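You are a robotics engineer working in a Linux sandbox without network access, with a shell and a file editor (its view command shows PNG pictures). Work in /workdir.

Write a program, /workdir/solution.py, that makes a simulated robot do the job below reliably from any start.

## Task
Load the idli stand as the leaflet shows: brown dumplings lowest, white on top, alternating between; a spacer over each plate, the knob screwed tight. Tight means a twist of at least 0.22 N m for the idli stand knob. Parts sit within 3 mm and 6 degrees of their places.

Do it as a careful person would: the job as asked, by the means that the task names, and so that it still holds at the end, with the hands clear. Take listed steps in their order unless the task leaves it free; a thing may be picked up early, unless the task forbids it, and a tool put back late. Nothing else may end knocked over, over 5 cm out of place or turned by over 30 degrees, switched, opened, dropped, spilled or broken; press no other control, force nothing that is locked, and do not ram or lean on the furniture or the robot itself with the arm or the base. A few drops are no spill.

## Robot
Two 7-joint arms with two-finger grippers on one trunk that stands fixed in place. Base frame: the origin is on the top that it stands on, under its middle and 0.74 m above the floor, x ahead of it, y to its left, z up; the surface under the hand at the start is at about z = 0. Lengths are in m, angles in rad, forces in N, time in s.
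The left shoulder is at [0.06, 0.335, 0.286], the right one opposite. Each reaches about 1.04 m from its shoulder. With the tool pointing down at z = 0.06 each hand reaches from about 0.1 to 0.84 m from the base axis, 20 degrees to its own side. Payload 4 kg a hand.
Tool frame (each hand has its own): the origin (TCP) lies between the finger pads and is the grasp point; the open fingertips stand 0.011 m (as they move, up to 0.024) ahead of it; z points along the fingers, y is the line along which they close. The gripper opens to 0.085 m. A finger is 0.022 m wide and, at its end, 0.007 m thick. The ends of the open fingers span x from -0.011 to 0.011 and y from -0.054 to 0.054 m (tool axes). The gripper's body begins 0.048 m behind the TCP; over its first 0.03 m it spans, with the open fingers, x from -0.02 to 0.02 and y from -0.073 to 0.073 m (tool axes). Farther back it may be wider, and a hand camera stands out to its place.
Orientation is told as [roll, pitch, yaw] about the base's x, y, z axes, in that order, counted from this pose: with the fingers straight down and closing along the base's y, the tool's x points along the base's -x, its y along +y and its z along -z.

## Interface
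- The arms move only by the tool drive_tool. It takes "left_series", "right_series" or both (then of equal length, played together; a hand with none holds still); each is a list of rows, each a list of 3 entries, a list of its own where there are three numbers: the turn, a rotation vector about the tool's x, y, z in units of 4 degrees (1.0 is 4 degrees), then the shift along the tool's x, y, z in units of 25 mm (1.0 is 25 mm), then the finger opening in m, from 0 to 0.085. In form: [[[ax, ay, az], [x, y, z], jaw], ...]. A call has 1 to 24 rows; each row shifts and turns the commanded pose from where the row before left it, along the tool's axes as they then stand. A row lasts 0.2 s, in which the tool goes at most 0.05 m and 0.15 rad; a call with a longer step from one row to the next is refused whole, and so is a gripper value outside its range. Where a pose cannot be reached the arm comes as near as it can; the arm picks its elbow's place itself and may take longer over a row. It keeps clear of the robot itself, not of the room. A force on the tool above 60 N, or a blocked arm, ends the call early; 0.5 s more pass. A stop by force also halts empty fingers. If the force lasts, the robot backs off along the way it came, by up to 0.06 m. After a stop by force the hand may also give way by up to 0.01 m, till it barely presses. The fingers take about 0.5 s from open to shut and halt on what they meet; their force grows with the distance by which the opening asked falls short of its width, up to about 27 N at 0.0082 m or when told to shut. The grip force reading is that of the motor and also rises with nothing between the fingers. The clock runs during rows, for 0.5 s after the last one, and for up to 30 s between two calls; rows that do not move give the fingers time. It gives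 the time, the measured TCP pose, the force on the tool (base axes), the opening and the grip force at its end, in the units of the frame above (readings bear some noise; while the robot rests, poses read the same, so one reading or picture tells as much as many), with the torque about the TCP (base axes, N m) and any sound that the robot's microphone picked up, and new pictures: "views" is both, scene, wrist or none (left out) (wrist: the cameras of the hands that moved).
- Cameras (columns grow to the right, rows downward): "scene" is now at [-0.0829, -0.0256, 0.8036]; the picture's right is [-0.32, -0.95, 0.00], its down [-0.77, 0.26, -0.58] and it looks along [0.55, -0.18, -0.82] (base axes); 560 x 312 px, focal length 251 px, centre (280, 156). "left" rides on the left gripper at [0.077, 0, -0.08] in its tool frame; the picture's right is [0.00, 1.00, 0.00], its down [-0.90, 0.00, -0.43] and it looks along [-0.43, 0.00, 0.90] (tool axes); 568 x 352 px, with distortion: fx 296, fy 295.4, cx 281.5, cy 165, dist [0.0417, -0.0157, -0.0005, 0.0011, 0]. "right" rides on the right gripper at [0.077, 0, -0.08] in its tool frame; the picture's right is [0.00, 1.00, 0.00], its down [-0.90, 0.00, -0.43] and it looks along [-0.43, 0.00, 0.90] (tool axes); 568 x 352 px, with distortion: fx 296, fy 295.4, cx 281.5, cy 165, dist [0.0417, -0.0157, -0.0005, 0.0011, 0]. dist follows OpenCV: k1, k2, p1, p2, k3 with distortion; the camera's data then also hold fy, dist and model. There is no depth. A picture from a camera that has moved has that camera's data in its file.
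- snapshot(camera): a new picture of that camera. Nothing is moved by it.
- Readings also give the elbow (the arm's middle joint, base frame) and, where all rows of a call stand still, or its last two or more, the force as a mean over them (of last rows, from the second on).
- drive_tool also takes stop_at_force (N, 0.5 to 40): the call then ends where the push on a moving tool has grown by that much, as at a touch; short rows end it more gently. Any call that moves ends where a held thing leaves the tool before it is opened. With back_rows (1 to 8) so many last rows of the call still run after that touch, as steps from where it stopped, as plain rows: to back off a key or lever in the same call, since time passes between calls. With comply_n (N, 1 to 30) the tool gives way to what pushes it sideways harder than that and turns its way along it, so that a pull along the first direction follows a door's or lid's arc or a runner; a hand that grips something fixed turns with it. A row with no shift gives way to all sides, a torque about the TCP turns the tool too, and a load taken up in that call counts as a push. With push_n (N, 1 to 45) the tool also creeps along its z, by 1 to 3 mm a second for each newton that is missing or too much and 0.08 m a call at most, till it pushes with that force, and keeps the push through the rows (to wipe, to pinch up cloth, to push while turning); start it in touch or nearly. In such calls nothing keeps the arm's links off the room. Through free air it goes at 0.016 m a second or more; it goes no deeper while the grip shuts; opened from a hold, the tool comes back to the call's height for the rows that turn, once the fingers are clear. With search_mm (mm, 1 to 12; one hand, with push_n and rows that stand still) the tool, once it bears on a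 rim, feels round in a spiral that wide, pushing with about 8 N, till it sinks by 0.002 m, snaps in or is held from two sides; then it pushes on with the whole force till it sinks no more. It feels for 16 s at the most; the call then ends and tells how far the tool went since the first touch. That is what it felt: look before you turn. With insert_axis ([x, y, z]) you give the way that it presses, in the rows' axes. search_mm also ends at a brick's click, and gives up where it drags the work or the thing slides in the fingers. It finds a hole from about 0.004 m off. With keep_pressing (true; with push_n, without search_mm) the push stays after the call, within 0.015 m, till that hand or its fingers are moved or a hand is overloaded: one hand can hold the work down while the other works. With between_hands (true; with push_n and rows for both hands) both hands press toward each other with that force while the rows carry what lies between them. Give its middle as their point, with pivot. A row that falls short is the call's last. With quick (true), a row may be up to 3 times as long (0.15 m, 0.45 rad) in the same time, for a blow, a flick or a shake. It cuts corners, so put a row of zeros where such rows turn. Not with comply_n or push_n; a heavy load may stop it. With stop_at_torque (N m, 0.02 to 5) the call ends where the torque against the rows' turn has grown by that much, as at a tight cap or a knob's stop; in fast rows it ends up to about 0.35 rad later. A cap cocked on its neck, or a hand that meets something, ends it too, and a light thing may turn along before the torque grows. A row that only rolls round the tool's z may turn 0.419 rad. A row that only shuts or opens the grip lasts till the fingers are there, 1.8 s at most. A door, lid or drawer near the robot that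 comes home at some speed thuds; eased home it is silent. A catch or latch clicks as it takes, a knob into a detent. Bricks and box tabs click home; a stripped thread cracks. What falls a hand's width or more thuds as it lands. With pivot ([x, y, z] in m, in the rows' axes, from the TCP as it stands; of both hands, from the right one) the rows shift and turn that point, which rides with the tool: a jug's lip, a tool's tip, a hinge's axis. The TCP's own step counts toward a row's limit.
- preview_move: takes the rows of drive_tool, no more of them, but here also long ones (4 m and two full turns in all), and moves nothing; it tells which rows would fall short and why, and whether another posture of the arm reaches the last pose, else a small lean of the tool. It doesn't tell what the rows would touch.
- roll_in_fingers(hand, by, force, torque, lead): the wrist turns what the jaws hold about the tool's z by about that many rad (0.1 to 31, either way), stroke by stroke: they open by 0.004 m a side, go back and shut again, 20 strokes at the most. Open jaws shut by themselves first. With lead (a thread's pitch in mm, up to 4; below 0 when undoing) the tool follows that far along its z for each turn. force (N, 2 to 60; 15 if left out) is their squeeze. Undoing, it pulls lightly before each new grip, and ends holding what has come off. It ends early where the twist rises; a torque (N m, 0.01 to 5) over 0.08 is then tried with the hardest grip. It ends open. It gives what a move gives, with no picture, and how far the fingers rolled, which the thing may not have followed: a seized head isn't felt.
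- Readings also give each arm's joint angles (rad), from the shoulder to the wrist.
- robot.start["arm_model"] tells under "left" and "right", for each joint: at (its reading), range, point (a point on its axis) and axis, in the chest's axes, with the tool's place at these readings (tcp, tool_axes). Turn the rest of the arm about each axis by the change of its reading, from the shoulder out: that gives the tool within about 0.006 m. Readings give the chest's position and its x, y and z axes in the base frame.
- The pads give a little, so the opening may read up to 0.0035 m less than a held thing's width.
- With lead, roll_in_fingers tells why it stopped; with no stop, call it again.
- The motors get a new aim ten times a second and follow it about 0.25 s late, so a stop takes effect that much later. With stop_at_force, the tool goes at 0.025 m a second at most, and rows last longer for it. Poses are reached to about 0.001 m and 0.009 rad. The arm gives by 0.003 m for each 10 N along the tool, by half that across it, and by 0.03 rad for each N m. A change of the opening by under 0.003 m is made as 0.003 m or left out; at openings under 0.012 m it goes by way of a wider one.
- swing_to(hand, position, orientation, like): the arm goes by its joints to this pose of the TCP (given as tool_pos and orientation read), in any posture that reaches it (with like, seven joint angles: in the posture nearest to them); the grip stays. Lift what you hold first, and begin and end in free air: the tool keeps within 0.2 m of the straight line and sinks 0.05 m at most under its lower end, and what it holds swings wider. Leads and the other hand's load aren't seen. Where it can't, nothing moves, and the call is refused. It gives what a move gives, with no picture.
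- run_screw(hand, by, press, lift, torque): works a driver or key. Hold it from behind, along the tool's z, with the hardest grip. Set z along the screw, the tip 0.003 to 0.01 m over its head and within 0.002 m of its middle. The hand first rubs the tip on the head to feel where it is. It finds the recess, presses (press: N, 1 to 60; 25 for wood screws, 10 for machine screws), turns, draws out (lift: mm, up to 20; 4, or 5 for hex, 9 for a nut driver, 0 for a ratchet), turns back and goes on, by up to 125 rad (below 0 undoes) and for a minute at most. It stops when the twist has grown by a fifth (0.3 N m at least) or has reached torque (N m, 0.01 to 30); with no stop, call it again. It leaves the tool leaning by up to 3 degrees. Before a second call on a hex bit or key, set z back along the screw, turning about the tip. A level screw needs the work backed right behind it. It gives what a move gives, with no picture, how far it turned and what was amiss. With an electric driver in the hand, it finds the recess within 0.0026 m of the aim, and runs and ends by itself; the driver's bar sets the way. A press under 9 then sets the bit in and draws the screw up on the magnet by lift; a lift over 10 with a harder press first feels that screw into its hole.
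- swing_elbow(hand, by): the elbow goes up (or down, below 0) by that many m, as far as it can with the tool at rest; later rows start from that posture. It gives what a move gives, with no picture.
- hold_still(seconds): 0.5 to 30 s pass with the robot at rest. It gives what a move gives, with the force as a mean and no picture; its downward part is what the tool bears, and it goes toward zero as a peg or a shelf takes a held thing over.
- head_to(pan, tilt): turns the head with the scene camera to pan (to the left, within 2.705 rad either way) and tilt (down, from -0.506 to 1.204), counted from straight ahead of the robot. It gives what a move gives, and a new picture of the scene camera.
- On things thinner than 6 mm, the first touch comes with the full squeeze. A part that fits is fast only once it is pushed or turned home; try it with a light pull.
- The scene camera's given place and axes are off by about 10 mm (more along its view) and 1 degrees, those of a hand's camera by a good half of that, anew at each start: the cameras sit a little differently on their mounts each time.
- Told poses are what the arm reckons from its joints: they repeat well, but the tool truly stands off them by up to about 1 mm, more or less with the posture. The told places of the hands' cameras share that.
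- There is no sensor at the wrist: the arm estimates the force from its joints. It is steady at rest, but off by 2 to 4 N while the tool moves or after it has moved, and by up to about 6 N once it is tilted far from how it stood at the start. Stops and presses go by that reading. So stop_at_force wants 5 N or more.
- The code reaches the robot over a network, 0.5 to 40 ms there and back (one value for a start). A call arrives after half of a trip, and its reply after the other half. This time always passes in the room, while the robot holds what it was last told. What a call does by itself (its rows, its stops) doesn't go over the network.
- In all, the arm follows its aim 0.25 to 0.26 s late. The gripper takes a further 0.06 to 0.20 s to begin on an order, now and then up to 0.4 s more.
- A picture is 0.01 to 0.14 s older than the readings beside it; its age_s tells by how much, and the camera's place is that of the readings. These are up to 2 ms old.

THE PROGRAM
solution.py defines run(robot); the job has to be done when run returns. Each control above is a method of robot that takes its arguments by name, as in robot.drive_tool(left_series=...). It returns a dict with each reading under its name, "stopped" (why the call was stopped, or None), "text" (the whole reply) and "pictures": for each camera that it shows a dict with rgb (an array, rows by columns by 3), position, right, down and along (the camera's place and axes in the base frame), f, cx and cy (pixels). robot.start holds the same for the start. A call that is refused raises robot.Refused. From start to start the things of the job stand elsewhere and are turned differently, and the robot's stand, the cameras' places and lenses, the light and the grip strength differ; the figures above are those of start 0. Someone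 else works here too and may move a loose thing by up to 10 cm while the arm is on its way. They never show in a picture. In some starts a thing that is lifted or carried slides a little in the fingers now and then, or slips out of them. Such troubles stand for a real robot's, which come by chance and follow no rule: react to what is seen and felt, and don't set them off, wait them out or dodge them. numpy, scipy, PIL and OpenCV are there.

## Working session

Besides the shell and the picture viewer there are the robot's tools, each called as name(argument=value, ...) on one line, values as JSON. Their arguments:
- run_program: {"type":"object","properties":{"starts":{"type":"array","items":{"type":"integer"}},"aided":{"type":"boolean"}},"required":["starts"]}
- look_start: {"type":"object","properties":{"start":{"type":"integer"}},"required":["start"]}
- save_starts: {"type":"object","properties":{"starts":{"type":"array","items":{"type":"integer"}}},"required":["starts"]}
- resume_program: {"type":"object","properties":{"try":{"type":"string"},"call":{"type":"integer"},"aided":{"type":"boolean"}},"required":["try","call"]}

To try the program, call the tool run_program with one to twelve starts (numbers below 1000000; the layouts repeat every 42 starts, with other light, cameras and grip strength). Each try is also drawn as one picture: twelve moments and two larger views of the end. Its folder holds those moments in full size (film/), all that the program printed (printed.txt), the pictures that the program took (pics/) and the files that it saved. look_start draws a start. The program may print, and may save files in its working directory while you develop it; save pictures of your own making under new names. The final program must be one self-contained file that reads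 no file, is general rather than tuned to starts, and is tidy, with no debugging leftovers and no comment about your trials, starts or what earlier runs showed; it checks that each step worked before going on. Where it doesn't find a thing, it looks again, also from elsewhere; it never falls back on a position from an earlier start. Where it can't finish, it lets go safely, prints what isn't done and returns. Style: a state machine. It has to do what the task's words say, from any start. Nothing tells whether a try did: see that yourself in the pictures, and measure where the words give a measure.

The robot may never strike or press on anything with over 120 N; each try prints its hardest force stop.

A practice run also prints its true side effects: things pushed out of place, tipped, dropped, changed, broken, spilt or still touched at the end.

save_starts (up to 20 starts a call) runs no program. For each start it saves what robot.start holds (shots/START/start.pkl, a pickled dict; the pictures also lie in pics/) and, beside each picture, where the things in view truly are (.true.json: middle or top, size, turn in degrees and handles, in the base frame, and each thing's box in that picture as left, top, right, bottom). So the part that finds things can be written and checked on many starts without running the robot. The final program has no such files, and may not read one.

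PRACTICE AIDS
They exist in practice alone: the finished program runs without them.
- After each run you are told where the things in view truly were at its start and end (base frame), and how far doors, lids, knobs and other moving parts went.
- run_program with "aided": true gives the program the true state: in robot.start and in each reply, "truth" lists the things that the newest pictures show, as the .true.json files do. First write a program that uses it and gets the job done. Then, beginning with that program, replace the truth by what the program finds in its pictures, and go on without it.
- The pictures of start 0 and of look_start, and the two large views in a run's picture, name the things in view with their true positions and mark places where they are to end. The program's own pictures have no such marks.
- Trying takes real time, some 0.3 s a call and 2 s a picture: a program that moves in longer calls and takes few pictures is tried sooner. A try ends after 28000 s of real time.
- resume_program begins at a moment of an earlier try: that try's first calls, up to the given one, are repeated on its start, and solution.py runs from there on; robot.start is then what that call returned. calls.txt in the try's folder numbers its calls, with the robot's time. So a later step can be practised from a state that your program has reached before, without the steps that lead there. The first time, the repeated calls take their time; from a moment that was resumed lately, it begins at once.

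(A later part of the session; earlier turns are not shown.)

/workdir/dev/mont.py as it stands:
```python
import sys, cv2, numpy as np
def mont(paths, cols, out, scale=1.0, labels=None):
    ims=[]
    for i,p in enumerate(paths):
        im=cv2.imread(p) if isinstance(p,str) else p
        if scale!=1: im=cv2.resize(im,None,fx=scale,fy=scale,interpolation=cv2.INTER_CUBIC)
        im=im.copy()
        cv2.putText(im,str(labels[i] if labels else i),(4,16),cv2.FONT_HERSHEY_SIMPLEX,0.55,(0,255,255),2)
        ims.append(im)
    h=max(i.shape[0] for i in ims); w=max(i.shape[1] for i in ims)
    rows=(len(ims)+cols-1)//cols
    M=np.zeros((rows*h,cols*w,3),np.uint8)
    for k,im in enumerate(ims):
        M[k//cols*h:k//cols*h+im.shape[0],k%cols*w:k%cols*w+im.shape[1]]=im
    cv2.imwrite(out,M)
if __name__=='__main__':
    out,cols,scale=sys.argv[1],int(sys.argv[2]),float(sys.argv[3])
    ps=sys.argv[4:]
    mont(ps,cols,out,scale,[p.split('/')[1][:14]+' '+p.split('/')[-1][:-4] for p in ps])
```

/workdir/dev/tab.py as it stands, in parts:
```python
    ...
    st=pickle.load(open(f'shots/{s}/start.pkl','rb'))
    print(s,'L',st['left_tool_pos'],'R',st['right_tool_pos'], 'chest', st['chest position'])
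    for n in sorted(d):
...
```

View /workdir/dev/m2.png

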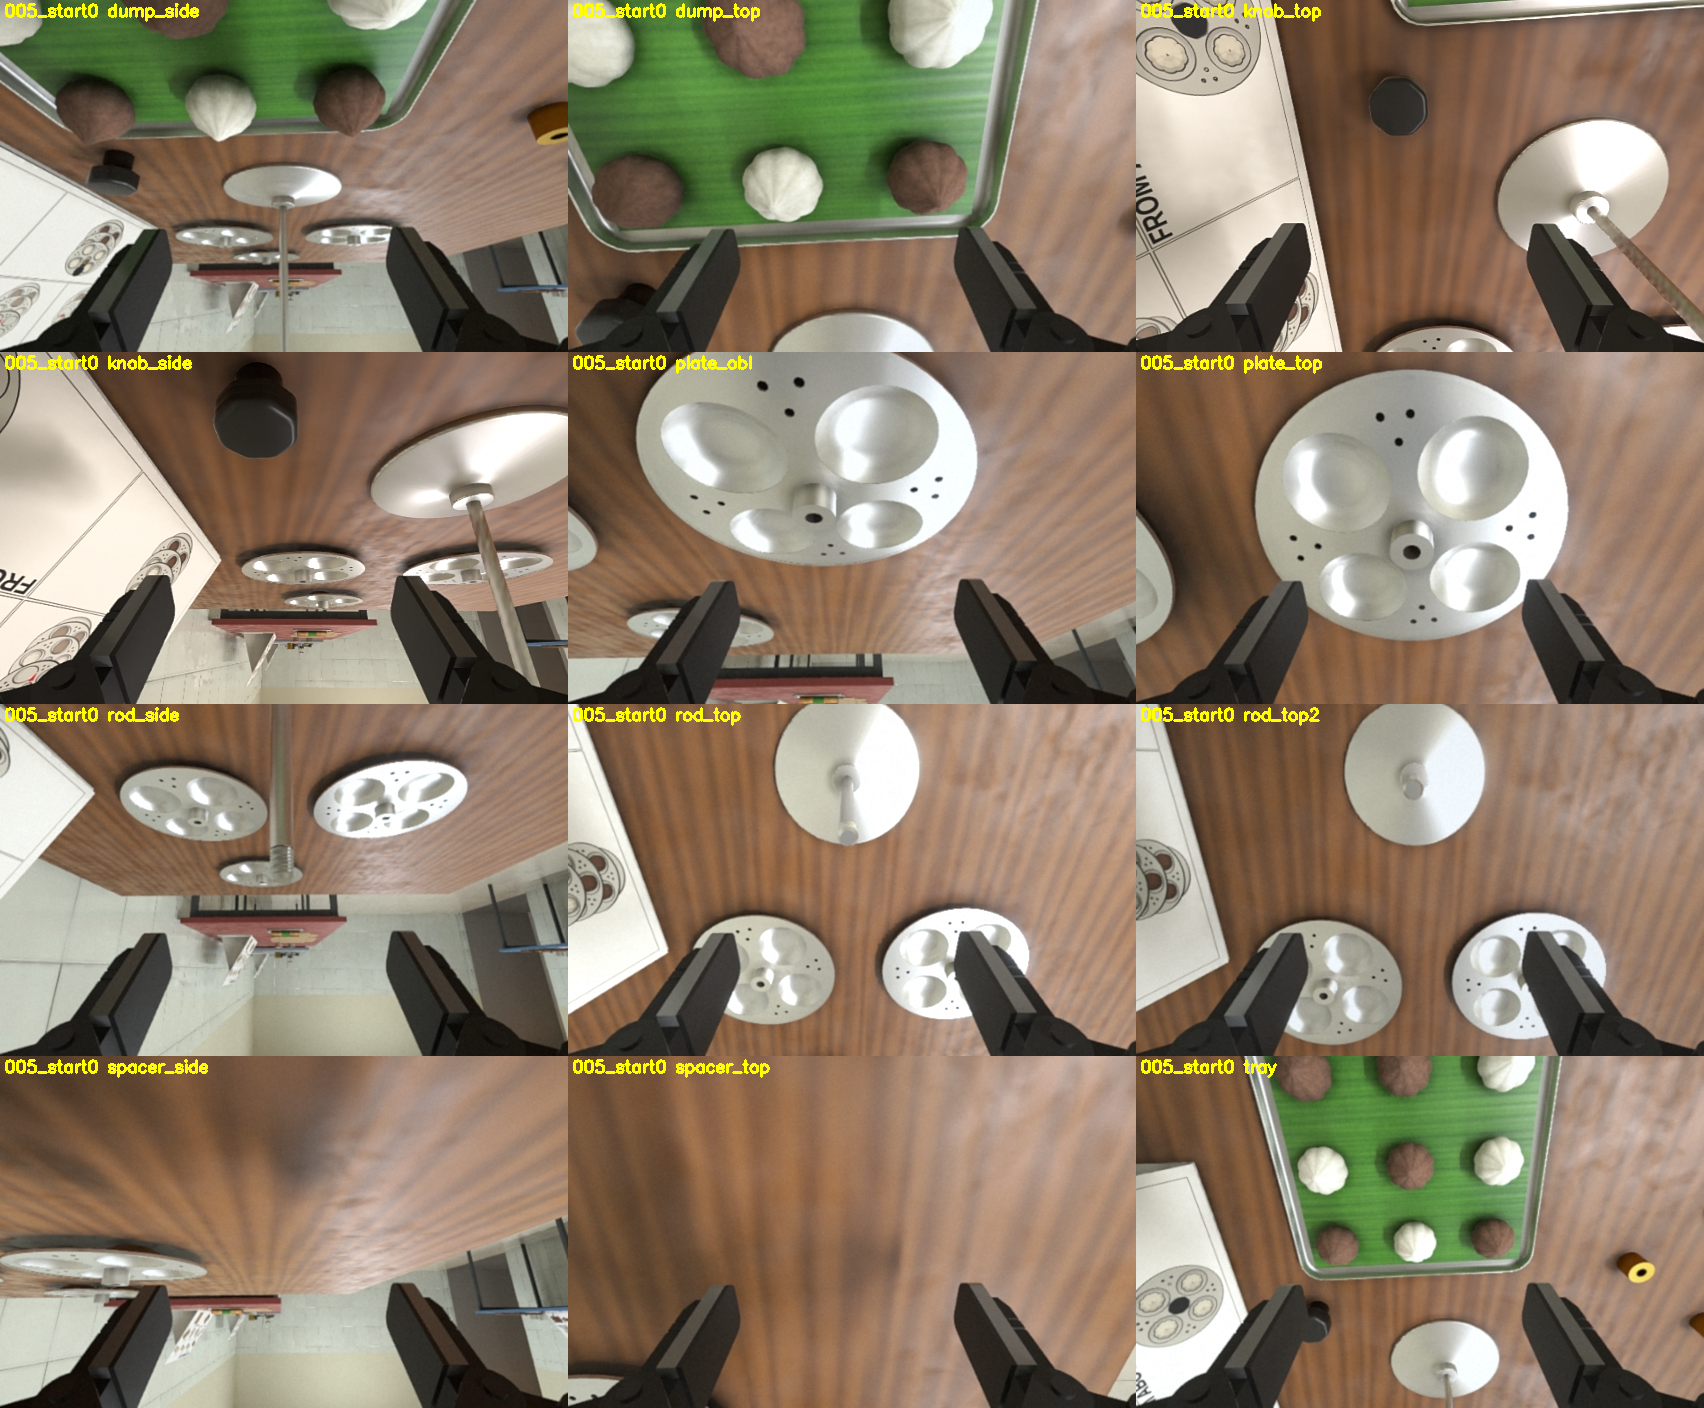

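```bash
mkdir -p /workdir/src; cd /workdir; cat > src/a_head.py <<'E'
"""Loads the idli stand: three plates, a spacer and four dumplings on each, then the knob.

Layers, from the bottom up: geometry, arm model, obstacles, cameras and detectors, motion,
and the state machine (class Job) that works through the leaflet's steps.
Lengths are in metres and angles in radians, in the robot's base frame unless noted.
"""
from dataclasses import dataclass, field

import cv2
import numpy as np
from scipy import ndimage
from scipy.optimize import least_squares
from scipy.spatial.transform import Rotation

SIDES = ("left", "right")
UP = np.array([0.0, 0.0, 1.0])
DEG = np.pi / 180


# ---------------------------------------------------------------- geometry

def wrap(angle, period=2 * np.pi):
    return (angle + period / 2) % period - period / 2


def flat(heading):
    """Level unit vector(s) with the given heading."""
    return np.stack([np.cos(heading), np.sin(heading), np.zeros_like(heading)], -1)


def at_height(point, z):
    return np.array([point[0], point[1], z], float)


def gap(a, b):
    """Level distance between two points."""
    return float(np.hypot(a[0] - b[0], a[1] - b[1]))


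def bearing(start, end):
    return float(np.arctan2(end[1] - start[1], end[0] - start[0]))


def turn(axis, angle):
    """Rotation matrices about the x (0), y (1) or z (2) axis."""
    angle = np.asarray(angle, float)
    i, j = (axis + 1) % 3, (axis + 2) % 3
    out = np.zeros(angle.shape + (3, 3))
    out[..., axis, axis] = 1
    out[..., i, i] = out[..., j, j] = np.cos(angle)
    out[..., j, i] = np.sin(angle)
    out[..., i, j] = -np.sin(angle)
    return out


def rotation(vector):
    return Rotation.from_rotvec(vector).as_matrix()


def rotation_vector(matrix):
    return Rotation.from_matrix(matrix).as_rotvec()


def tool_axes(heading, lean):
    """Fingers down, leaned toward the heading; a positive lean puts the camera on top."""
    return turn(2, heading) @ turn(1, np.pi - np.asarray(lean)) @ turn(2, np.pi)


def ring(radius, z, count, phase=0.0):
    return radius * flat(phase + np.arange(count) * 2 * np.pi / count) + z * UP


FINGERS_DOWN = np.diag([-1.0, 1.0, -1.0])


def axes_from_angles(angles):
    return Rotation.from_euler("xyz", angles).as_matrix() @ FINGERS_DOWN


def angles_from_axes(axes):
    return Rotation.from_matrix(axes @ FINGERS_DOWN).as_euler("xyz")

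E
cat > src/b_arm.py <<'E'

# ---------------------------------------------------------------- arm and hand model

def fingertip(opening):
    """How far the fingertips stand ahead of the TCP at this opening."""
    return np.sqrt(0.057 ** 2 - (opening / 2 - 0.006) ** 2) - 0.033


def hand_balls(opening):
    """The gripper, its camera and the wrist as balls (x, y, z, radius) in the tool frame."""
    tip, half = fingertip(opening), opening / 2
    balls = []
    for s in (-1, 1):
        balls += [(x, s * (half + 0.0035), tip - back, 0.0037)
                  for x in (-0.008, 0, 0.008) for back in (0.003, 0.013, 0.023)]
        balls += [(0, s * (half + 0.011), tip - 0.036, 0.013),
                  (0, s * (half + 0.020), tip - 0.054, 0.016),
                  (0, s * (0.040 + 0.35 * half), -0.050, 0.016),
                  (0, s * 0.053, -0.070, 0.019),
                  (0, s * 0.020, -0.066, 0.022),
                  (0, s * 0.025, -0.090, 0.022),
                  (0.047, s * 0.026, -0.154, 0.026)]
    balls += [(*point, 0.016) for point in ring(0.023, -0.111, 8)]
    balls += [(0.079, 0, -0.100, 0.021), (0.055, 0, -0.115, 0.015), (0.047, 0, -0.154, 0.026),
              (-0.040, 0, -0.094, 0.019), (-0.040, 0, -0.113, 0.019),
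              (0, 0, -0.135, 0.040), (0, 0, -0.170, 0.044), (0, 0, -0.215, 0.048),
              (0, 0, -0.262, 0.055), (0, 0, -0.310, 0.065)]
    return np.array(balls)


def carried(balls, position, axes):
    """Balls given in a frame, for many poses of that frame: (poses, balls, 4)."""
    centres = position[..., None, :] + balls[:, :3] @ np.swapaxes(axes, -1, -2)
    return np.concatenate([centres, np.broadcast_to(balls[:, 3:], centres.shape[:-1] + (1,))], -1)


class Arm:
    """Closed-form kinematics of one arm; the third joint is the free parameter."""

    def __init__(self, start, side):
        model = start["arm_model"][side]
        points = np.array(model["point"] + [model["tcp"]], float)
        axes = np.array(model["axis"], float)
        tool = np.array(model["tool_axes"], float).T
        for i in reversed(range(7)):
            back = rotation(-model["at"][i] * axes[i] / np.linalg.norm(axes[i]))
            points[i + 1:] = (points[i + 1:] - points[i]) @ back.T + points[i]
            axes[i + 1:] = axes[i + 1:] @ back.T
            tool = back @ tool
        points += start["chest position"]
        self.side = side
        self.sign = np.sign([axes[i, 1 if i % 2 else 2] for i in range(7)])
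        self.limits = np.array(model["range"], float)
        self.tool = turn(2, np.arctan2(tool[1, 0], tool[0, 0]))
        self.shoulder = at_height(points[0], points[1, 2])
        self.offsets = points[2, 1] - points[0, 1], points[4, 1] - points[2, 1]
        self.upper, self.fore, self.hand = np.diff(points[[1, 3, 5, 7], 2])

    def forward(self, joints):
        """TCP, tool axes, elbow and wrist for joint angles (..., 7)."""
        c = np.moveaxis(np.asarray(joints) * self.sign, -1, 0)
        axes = turn(2, c[0])
        elbow = self.shoulder + axes[..., 1] * self.offsets[0]
        axes = axes @ turn(1, c[1]) @ turn(2, c[2])
        elbow = elbow + axes[..., 2] * self.upper
        wrist = elbow + axes[..., 1] * self.offsets[1]
        axes = axes @ turn(1, c[3]) @ turn(2, c[4])
        wrist = wrist + axes[..., 2] * self.fore
        axes = axes @ turn(1, c[5]) @ turn(2, c[6]) @ self.tool
        return wrist + axes[..., 2] * self.hand, axes, elbow, wrist

    def inverse(self, position, axes, twist, flip):
        """Joint angles (nan out of reach) for a pose, a twist of the upper arm and a wrist branch."""
        reach = position - axes[..., 2] * self.hand - self.shoulder
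        near, far = self.offsets
        a, b = 2 * self.upper * self.fore, 2 * near * self.fore * np.sin(twist)
        rest = ((reach ** 2).sum(-1) - self.upper ** 2 - self.fore ** 2 - near ** 2 - far ** 2
                - 2 * near * far * np.cos(twist))
        with np.errstate(invalid="ignore"):
            bend = np.arctan2(b, a) + np.arccos(rest / np.hypot(a, b))
            out = self.fore * np.sin(bend)
            aside = out * np.sin(twist) + far * np.cos(twist) + near
            ahead = np.sqrt(reach[..., 0] ** 2 + reach[..., 1] ** 2 - aside ** 2)
        pan = wrap(np.arctan2(reach[..., 1], reach[..., 0]) - np.arctan2(aside, ahead))
        lift = np.arctan2(ahead, reach[..., 2]) - np.arctan2(
            out * np.cos(twist) - far * np.sin(twist), self.upper + self.fore * np.cos(bend))
        forearm = turn(2, pan) @ turn(1, lift) @ turn(2, twist) @ turn(1, bend)
        m = np.swapaxes(forearm, -1, -2) @ axes @ self.tool.T
        wrist = (np.arctan2(flip * m[..., 1, 2], flip * m[..., 0, 2]),
                 flip * np.arccos(np.clip(m[..., 2, 2], -1, 1)),
                 np.arctan2(flip * m[..., 2, 1], -flip * m[..., 2, 0]))
        return np.stack(np.broadcast_arrays(pan, lift, twist, bend, *wrist), -1) * self.sign

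    def slack(self, joints):
        """Distance of the tightest joint from its end."""
        room = np.minimum(joints - self.limits[:, 0], self.limits[:, 1] - joints).min(-1)
        return np.nan_to_num(room, nan=-1.0)

    def link_balls(self, elbow, wrist):
        """The upper arm (first five) and the forearm as balls."""
        share = np.linspace(0.2, 1, 5)[:, None]
        upper = self.shoulder + share * (elbow[..., None, :] - self.shoulder)
        fore = elbow[..., None, :] + share * (wrist - elbow)[..., None, :]
        centres = np.concatenate([upper, fore], -2)
        return np.concatenate([centres, np.full(centres.shape[:-1] + (1,), 0.065)], -1)

    def balls(self, joints, hand):
        position, axes, elbow, wrist = self.forward(joints)
        return np.concatenate([self.link_balls(elbow, wrist), carried(hand, position, axes)], -2)

E
cat src/a_head.py src/b_arm.py > dev/core.py; cd dev; python3 - <<'E'
import pickle,numpy as np
from core import *
np.set_printoptions(precision=4,suppress=True,linewidth=200)
for s in (0,5,11,27):
    st=pickle.load(open(f'../shots/{s}/start.pkl','rb'))
    for h in SIDES:
        a=Arm(st,h); q=np.array(st[h+'_joint angles'])
        p,R,e,w=a.forward(q)
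        Rm=axes_from_angles(st[h+'_orientation'])
        qi=a.inverse(p,R,q[2]*a.sign[2],np.sign(q[5]))
        print(h,a.sign,a.shoulder,np.array(a.offsets),np.array([a.upper,a.fore,a.hand]),p-st[h+'_tool_pos'],rotation_vector(R.T@Rm),e-st[h+'_elbow'],np.abs(qi-q).max())
E
```

```text
left [-1.  1.  1.  1.  1.  1.  1.] [0.0599 0.33   0.2858] [ 0.0118 -0.0128] [0.4208 0.3144 0.3095] [ 0.0002 -0.0003  0.0002] [-0.0003 -0.0006 -0.0012] [ 0.0039  0.0054 -0.0019] 3.3306690738754696e-16
right [ 1.  1. -1.  1. -1.  1. -1.] [ 0.0599 -0.33    0.2858] [-0.0117  0.0128] [0.4208 0.3144 0.3095] [ 0.0002 -0.0012  0.    ] [-0.0013  0.0004 -0.0021] [-0.0029 -0.0058  0.003 ] 6.661338147750939e-16
left [-1.  1.  1.  1.  1.  1.  1.] [0.0599 0.3299 0.2858] [ 0.0117 -0.0127] [0.4208 0.3144 0.3095] [ 0.0006 -0.0003  0.    ] [ 0.0007  0.0017 -0.0022] [ 0.0034  0.0049 -0.0009] 4.440892098500626e-16
right [ 1.  1. -1.  1. -1.  1. -1.] [ 0.0599 -0.3301  0.2858] [-0.0117  0.0128] [0.4208 0.3144 0.3095] [-0.0001 -0.0009  0.0004] [-0.0012  0.0017 -0.0004] [-0.0038 -0.0056  0.0005] 4.440892098500626e-16
left [-1.  1.  1.  1.  1.  1.  1.] [0.06   0.3301 0.2858] [ 0.0117 -0.0127] [0.4208 0.3143 0.3095] [-0.0002 -0.0002  0.0002] [-0.     -0.0013 -0.0007] [ 0.0055  0.0032 -0.0011] 2.220446049250313e-16
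right [ 1.  1. -1.  1. -1.  1. -1.] [ 0.06   -0.3299  0.2858] [-0.0117  0.0128] [0.4208 0.3144 0.3095] [-0.0001 -0.0002 -0.0001] [ 0.0014 -0.0002 -0.001 ] [-0.0037 -0.0052  0.0004] 4.440892098500626e-16
left [-1.  1.  1.  1.  1.  1.  1.] [0.06   0.3301 0.2859] [ 0.0118 -0.0128] [0.4208 0.3143 0.3095] [-0.0003 -0.0001  0.0006] [-0.0008 -0.0001 -0.0005] [ 0.0023  0.0054 -0.0002] 4.440892098500626e-16
right [ 1.  1. -1.  1. -1.  1. -1.] [ 0.06   -0.3299  0.2859] [-0.0117  0.0127] [0.4208 0.3144 0.3095] [ 0.0004  0.     -0.0001] [ 0.0006  0.0005 -0.0003] [ 0.0032 -0.0047 -0.0013] 1.6653345369377348e-16
```

```bash
cd /workdir; cat > src/d_view.py <<'E'

# ---------------------------------------------------------------- pictures

class View:
    """One picture with its camera. `mount` corrects the camera's told pose (turn, shift)."""

    def __init__(self, picture, mount=np.zeros(6)):
        self.picture = picture
        self.rgb = np.ascontiguousarray(picture["rgb"])
        self.size = np.array(self.rgb.shape[1::-1])
        self.focal = np.array([picture["f"], picture.get("fy") or picture["f"]], float)
        self.centre = np.array([picture["cx"], picture["cy"]], float)
        self.dist = np.zeros(5) if picture.get("dist") is None else np.array(picture["dist"], float)
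        self.hidden = np.zeros(self.rgb.shape[:2], np.uint8)
        self.remount(mount)

    def remount(self, mount):
        told = np.array([self.picture[key] for key in ("right", "down", "along")], float).T
        self.axes = told @ rotation(mount[:3])
        self.origin = np.array(self.picture["position"], float) + told @ mount[3:]

    def project(self, points):
        """Pixels of points (..., 3); far outside the picture for what the lens cannot see."""
        local = (np.asarray(points, float) - self.origin) @ self.axes
        depth = np.maximum(local[..., 2], 1e-4)
        x, y = local[..., 0] / depth, local[..., 1] / depth
        k1, k2, p1, p2, k3 = self.dist
        r2 = np.minimum(x * x + y * y, 2.0)
        scale = 1 + r2 * (k1 + r2 * (k2 + r2 * k3))
        xc, yc = np.clip(x, -2, 2), np.clip(y, -2, 2)
        u = x * scale + 2 * p1 * xc * yc + p2 * (r2 + 2 * xc * xc)
        v = y * scale + 2 * p2 * xc * yc + p1 * (r2 + 2 * yc * yc)
        return np.clip(np.stack([u, v], -1) * self.focal + self.centre, -3e3, 3e3)

    def rays(self, pixels):
        matrix = np.array([[self.focal[0], 0, self.centre[0]], [0, self.focal[1], self.centre[1]], [0, 0, 1]])
        ideal = cv2.undistortPoints(np.array(pixels, float).reshape(-1, 1, 2), matrix, self.dist)[:, 0]
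        return np.c_[ideal, np.ones(len(ideal))] @ self.axes.T

    def onto(self, pixels, z):
        """Where these pixels' rays meet the level plane at height z."""
        rays = self.rays(pixels)
        return self.origin + rays * ((z - self.origin[2]) / np.minimum(rays[:, 2], -1e-3))[:, None]

    def scale_at(self, point):
        """Pixels per metre at a point."""
        return self.focal[0] / max(float((point - self.origin) @ self.axes[:, 2]), 1e-3)

    def sample(self, image, pixels):
        """Interpolated values of an image of this view at pixels (..., 2)."""
        pixels = np.asarray(pixels, np.float32)
        grid = pixels.reshape(-1, pixels.shape[-2] if pixels.ndim > 1 else 1, 2)
        values = cv2.remap(image, grid, None, cv2.INTER_LINEAR, borderMode=cv2.BORDER_REPLICATE)
        return values.reshape(pixels.shape[:-1] + image.shape[2:])

    def shows(self, pixels):
        """Which pixels are inside the picture and not covered by the robot."""
        inside = ((pixels >= 1) & (pixels <= self.size - 2)).all(-1)
        return inside & (self.sample(self.hidden, pixels) == 0)

    def hide(self, balls):
        """Marks what these balls cover."""
        for ball in balls:
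            sight = ball[:3] - self.origin
            distance = np.linalg.norm(sight)
            if distance > 1.2 * ball[3] and sight @ self.axes[:, 2] > 0.2 * distance:
                across = np.linalg.svd(sight[None])[2][1:]
                outline = ball[:3] + ring(ball[3], 0, 16)[:, :2] @ across
                cv2.fillConvexPoly(self.hidden, cv2.convexHull(self.project(outline).astype(np.int32)), 255)

E
cat src/a_head.py src/b_arm.py src/d_view.py > dev/core.py; cd dev; cat > t1.py <<'E'
import pickle,numpy as np,sys
from core import *
from mont import mont
def scene(s):
    st=pickle.load(open(f'../shots/{s}/start.pkl','rb'))
    v=View(st['pictures']['scene'])
    for h in SIDES:
        a=Arm(st,h); v.hide(a.balls(np.array(st[h+'_joint angles']),hand_balls(0.085)))
        v.hide(np.array([[*a.shoulder[:2],z,0.06] for z in np.arange(0.02,0.32,0.04)]))
    return st,v
if __name__=='__main__':
    ims=[]
    S=list(map(int,sys.argv[1:]))
    for s in S:
        st,v=scene(s)
        res=0.005
        X,Y=np.meshgrid(np.arange(1.4,-0.5,-res),np.arange(1.05,-1.05,-res),indexing='ij')
        px=v.project(np.stack([X,Y,0*X],-1))
        im=v.sample(v.rgb,px).astype(float); ok=v.shows(px)
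        im[~ok]*=0.5
        l=np.log(im+2); a=l[...,0]-l[...,1]; b=l[...,1]-l[...,2]
        ims.append(im[...,::-1].astype(np.uint8))
        ims.append(cv2.applyColorMap(np.clip((a+b)*200,0,255).astype(np.uint8),cv2.COLORMAP_TURBO))
    mont(ims,4,'m1.png',1,[s for s in S for _ in (0,1)])
E
python3 t1.py 0 1 5 10 11 20 27 29
```

```text
(no output)
```

View /workdir/dev/m1.png

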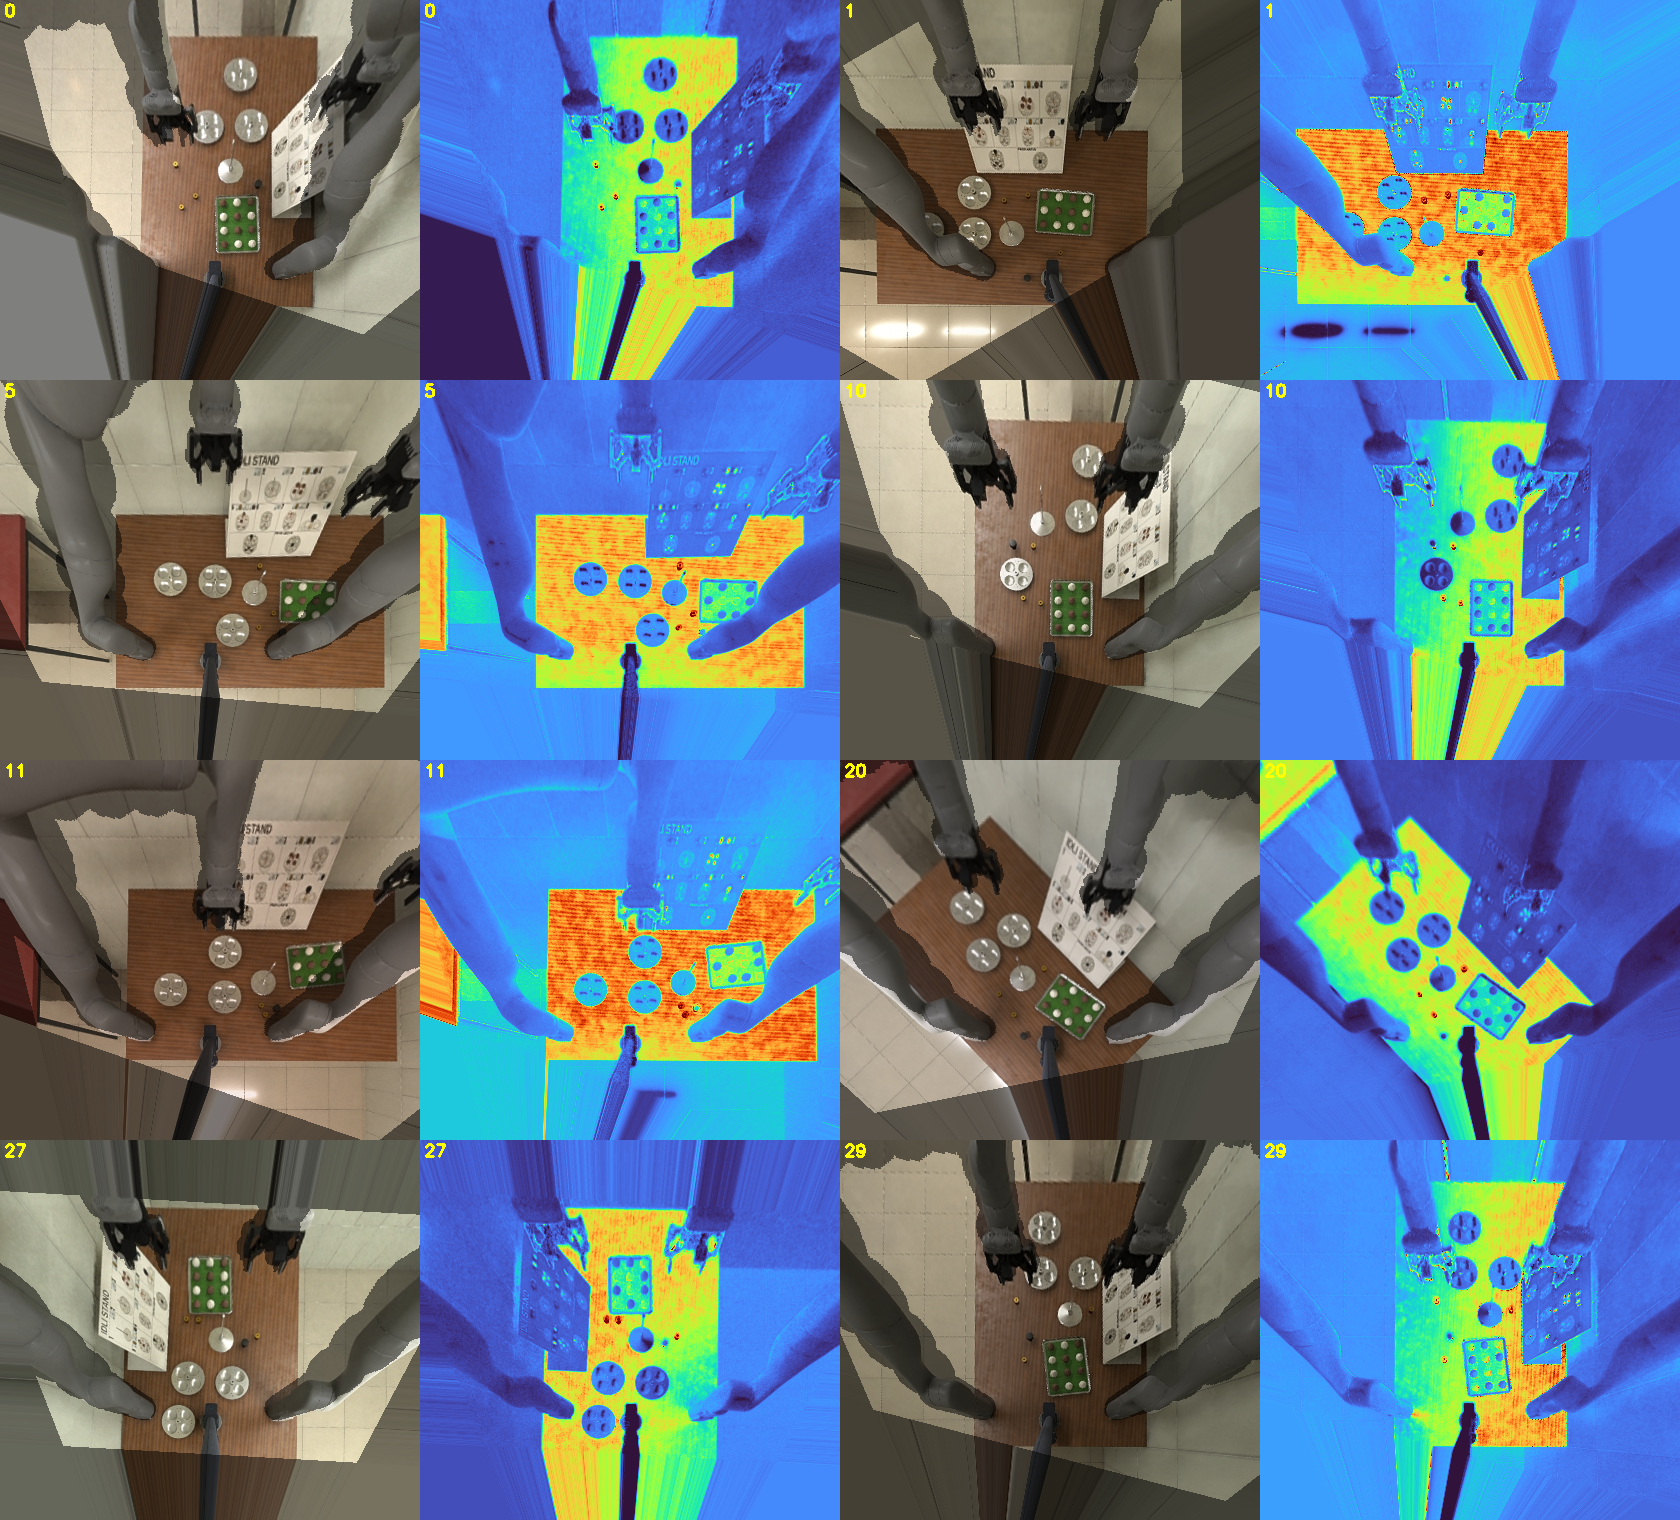

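```bash
cd /workdir; python3 - <<'E'
s=open('src/d_view.py').read()
s=s.replace('''        self.hidden = np.zeros(self.rgb.shape[:2], np.uint8)
''','''        self.hidden = np.zeros(self.rgb.shape[:2], np.uint8)
        red, green, blue = cv2.split(np.log(cv2.GaussianBlur(self.rgb.astype(np.float32), (0, 0), 0.7) + 6))
        self.light = (red + green + blue) / 3
        self.redness = red - green
        self.warmth = red - blue
        self.yellowness = 2 * green - red - blue
''')
open('src/d_view.py','w').write(s)
E
cat > src/e_room.py <<'E'

# ---------------------------------------------------------------- the room

TABLE_SIZE = np.array([1.35, 0.87])
LEAFLET_WIDTH, LEAFLET_DEPTH, LEAFLET_LEAN, LEAFLET_HEIGHT = 0.42, 0.215, 0.145, 0.266
TRAY_SIZE, TRAY_RIM = np.array([0.292, 0.224]), 0.013


@dataclass
class Patch:
    """A rectangle lying level: its middle, the heading of its length, its length and width."""
    centre: np.ndarray
    heading: float
    size: np.ndarray

    def local(self, points):
        return (np.asarray(points) - self.centre) @ turn(2, self.heading)

    def world(self, points):
        return np.asarray(points, float) @ turn(2, self.heading).T + self.centre

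    def inset(self, points):
        """How far inside the rectangle the points are; negative outside."""
        return (self.size / 2 - np.abs(self.local(points)[..., :2])).min(-1)


def level_grid(centre, half, step, z=0.0):
    ticks = np.arange(-half, half + step / 2, step)
    x, y = np.meshgrid(centre[0] + ticks, centre[1] + ticks)
    return np.stack([x, y, np.full_like(x, z)], -1)


def vote(views, measure, points):
    """The mean of a per-pixel measure over the views that show each point; 0 where none does."""
    total, weight = np.zeros(points.shape[:-1]), np.zeros(points.shape[:-1])
    for view in views:
        pixels = view.project(points)
        shown = view.shows(pixels)
        total += shown * view.sample(measure(view), pixels)
        weight += shown
    return total / np.maximum(weight, 1)


def best_patch(score, grid, size, headings):
    """The rectangle of this size that collects most of a score given on a level grid."""
    step = grid[0, 1, 0] - grid[0, 0, 0]
    middle = (len(score) - 1) / 2
    box = tuple(int(n) for n in 2 * np.round(size / step / 2 - 0.5) + 1)
    best = (-np.inf, None)
    for heading in headings:
        spin = cv2.getRotationMatrix2D((middle, middle), heading / DEG, 1)
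        turned = cv2.warpAffine(score.astype(np.float32), spin, score.shape)
        _, value, _, cell = cv2.minMaxLoc(cv2.boxFilter(turned, -1, box, borderType=cv2.BORDER_CONSTANT))
        if value > best[0]:
            centre = grid.mean((0, 1)) + turn(2, heading) @ np.r_[(np.array(cell) - middle) * step, 0]
            best = (value, Patch(at_height(centre, 0), heading, size))
    return best


def woodiness(view):
    """From -0.4 on grey things to 1 on the table's top."""
    return np.clip((view.warmth - np.percentile(view.warmth, 12) - 0.26) / 0.15, -0.4, 1).astype(np.float32)


def leafiness(view):
    """From -1 to 1 on the green leaf of the tray."""
    return np.clip((-view.redness - 0.07) / 0.08, -1, 1)


def find_table(views):
    grid = level_grid((0.2, 0), 1.5, 0.01)
    return best_patch(vote(views, woodiness, grid), grid, TABLE_SIZE, np.arange(0, 180, 1.5) * DEG)[1]


def find_leaflet(views, table):
    """The table turned so that its y axis points to the leaflet's side, and the leaflet's footprint."""
    across = np.linspace(-1, 1, 21) * LEAFLET_WIDTH / 2
    sheet = np.array([(x, LEAFLET_LEAN * s, LEAFLET_HEIGHT * s) for x in across for s in (0.04, 0.12, 0.2, 0.3)])
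    before = np.array([(x, -0.012, 0) for x in across])
    beside = np.array([(side * (LEAFLET_WIDTH / 2 + out), LEAFLET_LEAN * s, LEAFLET_HEIGHT * s)
                       for side in (-1, 1) for out in (0.012, 0.03) for s in np.linspace(0, 0.3, 8)])
    points = np.vstack([sheet, before, beside])
    weights = np.r_[np.full(len(sheet), -1.0), np.full(len(before), 2.0), np.full(len(beside), 1.0)]
    feet = np.array([(x, table.size[1] / 2 - LEAFLET_DEPTH + y, 0)
                     for x in np.arange(-0.45, 0.45, 0.01) for y in np.arange(-0.04, 0.041, 0.005)])
    options = []
    for heading in (table.heading, table.heading + np.pi):
        turned = Patch(table.centre, heading, table.size)
        scores = vote(views, woodiness, turned.world(feet[:, None] + points)) @ weights
        options.append((scores.max(), turned, feet[scores.argmax()]))
    _, table, foot = max(options, key=lambda option: option[0])
    centre = table.world(foot + [0, LEAFLET_DEPTH / 2, 0])
    return table, Patch(centre, table.heading, np.array([LEAFLET_WIDTH, LEAFLET_DEPTH]))

E
cat src/a_head.py src/b_arm.py src/d_view.py src/e_room.py > dev/core.py; cd dev; cat > t2.py <<'E'
import time
from t1 import *
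ims=[]
def draw(im,v,P,col):
    cv2.polylines(im,[v.project(np.concatenate([np.linspace(P[i],P[(i+1)%len(P)],20) for i in range(len(P))])).astype(np.int32)],True,col,1)
for s in range(30):
    st,v=scene(s); t0=time.time()
    T=find_table([v]); T,L=find_leaflet([v],T)
    im=v.rgb[...,::-1].copy()
    c=np.array([(1,1,0),(1,-1,0),(-1,-1,0),(-1,1,0)])
    draw(im,v,T.world(c*np.r_[T.size/2,0]),(0,255,0))
    draw(im,v,L.world([(-.21,-.1075,0),(.21,-.1075,0),(.21,.0375,.266),(-.21,.0375,.266)]),(0,0,255))
    print(s,round(np.degrees(T.heading)),T.centre.round(2),T.local(L.centre).round(3),T.local([0,0,0]).round(2),round(time.time()-t0,2))
    ims.append(im)
mont(ims,5,'m1.png',0.62,list(range(30)))
E
python3 t2.py
```

```text
0 180 [ 0.55 -0.1   0.  ] [0.03  0.308 0.   ] [ 0.55 -0.1   0.  ] 0.26
1 270 [0.32 0.19 0.  ] [0.04  0.328 0.   ] [ 0.19 -0.32  0.  ] 0.3
2 270 [0.35 0.17 0.  ] [-0.03   0.328  0.   ] [ 0.17 -0.35  0.  ] 0.28
3 270 [0.31 0.2  0.  ] [0.01  0.322 0.   ] [ 0.2  -0.31  0.  ] 0.27
4 180 [ 0.54 -0.06  0.  ] [0.15  0.322 0.   ] [ 0.54 -0.06  0.  ] 0.22
5 270 [ 0.3 -0.2  0. ] [0.08  0.322 0.   ] [-0.2 -0.3  0. ] 0.28
6 270 [0.31 0.2  0.  ] [0.04  0.338 0.   ] [ 0.2  -0.31  0.  ] 0.27
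7 270 [0.31 0.19 0.  ] [0.02  0.312 0.   ] [ 0.19 -0.31  0.  ] 0.27
8 270 [0.31 0.2  0.  ] [0.04  0.332 0.   ] [ 0.2  -0.31  0.  ] 0.28
9 270 [0.37 0.15 0.  ] [0.06  0.318 0.   ] [ 0.15 -0.37  0.  ] 0.29
10 180 [ 0.52 -0.04  0.  ] [0.02  0.327 0.   ] [ 0.52 -0.04  0.  ] 0.24
11 270 [ 0.33 -0.26  0.  ] [0.    0.322 0.   ] [-0.26 -0.33  0.  ] 0.29
12 270 [ 0.36 -0.26  0.  ] [0.06  0.322 0.   ] [-0.26 -0.36  0.  ] 0.3
13 272 [0.34 0.14 0.  ] [0.05  0.322 0.   ] [ 0.13 -0.34  0.  ] 0.28
14 270 [0.36 0.26 0.  ] [0.06  0.328 0.   ] [ 0.26 -0.36  0.  ] 0.29
15 270 [0.37 0.17 0.  ] [0.02  0.312 0.   ] [ 0.17 -0.37  0.  ] 0.31
16 182 [ 0.54 -0.05  0.  ] [-0.01   0.318  0.   ] [ 0.54 -0.07  0.  ] 0.24
17 270 [ 0.37 -0.12  0.  ] [0.    0.312 0.   ] [-0.12 -0.37  0.  ] 0.29
18 270 [0.34 0.14 0.  ] [0.14  0.312 0.   ] [ 0.14 -0.34  0.  ] 0.33
19 270 [0.3  0.19 0.  ] [0.06  0.338 0.   ] [ 0.19 -0.3   0.  ] 0.28
20 224 [0.34 0.16 0.  ] [0.12  0.327 0.   ] [ 0.36 -0.12  0.  ] 0.27
21 268 [0.35 0.13 0.  ] [0.03  0.332 0.   ] [ 0.14 -0.35  0.  ] 0.28
22 180 [ 0.59 -0.04  0.  ] [0.05  0.318 0.   ] [ 0.59 -0.04  0.  ] 0.27
23 0 [ 0.56 -0.09  0.  ] [0.24  0.302 0.   ] [-0.56  0.09  0.  ] 0.22
24 270 [0.36 0.28 0.  ] [0.    0.332 0.   ] [ 0.28 -0.36  0.  ] 0.3
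25 270 [0.34 0.15 0.  ] [-0.02   0.338  0.   ] [ 0.15 -0.34  0.  ] 0.28
26 180 [ 0.57 -0.04  0.  ] [0.07  0.312 0.   ] [ 0.57 -0.04  0.  ] 0.23
27 358 [ 0.39 -0.    0.  ] [0.06  0.322 0.   ] [-0.39 -0.01  0.  ] 0.23
28 225 [0.34 0.14 0.  ] [0.03  0.318 0.   ] [ 0.34 -0.14  0.  ] 0.27
29 178 [ 0.54 -0.07  0.  ] [0.06  0.297 0.   ] [ 0.54 -0.05  0.  ] 0.22
```

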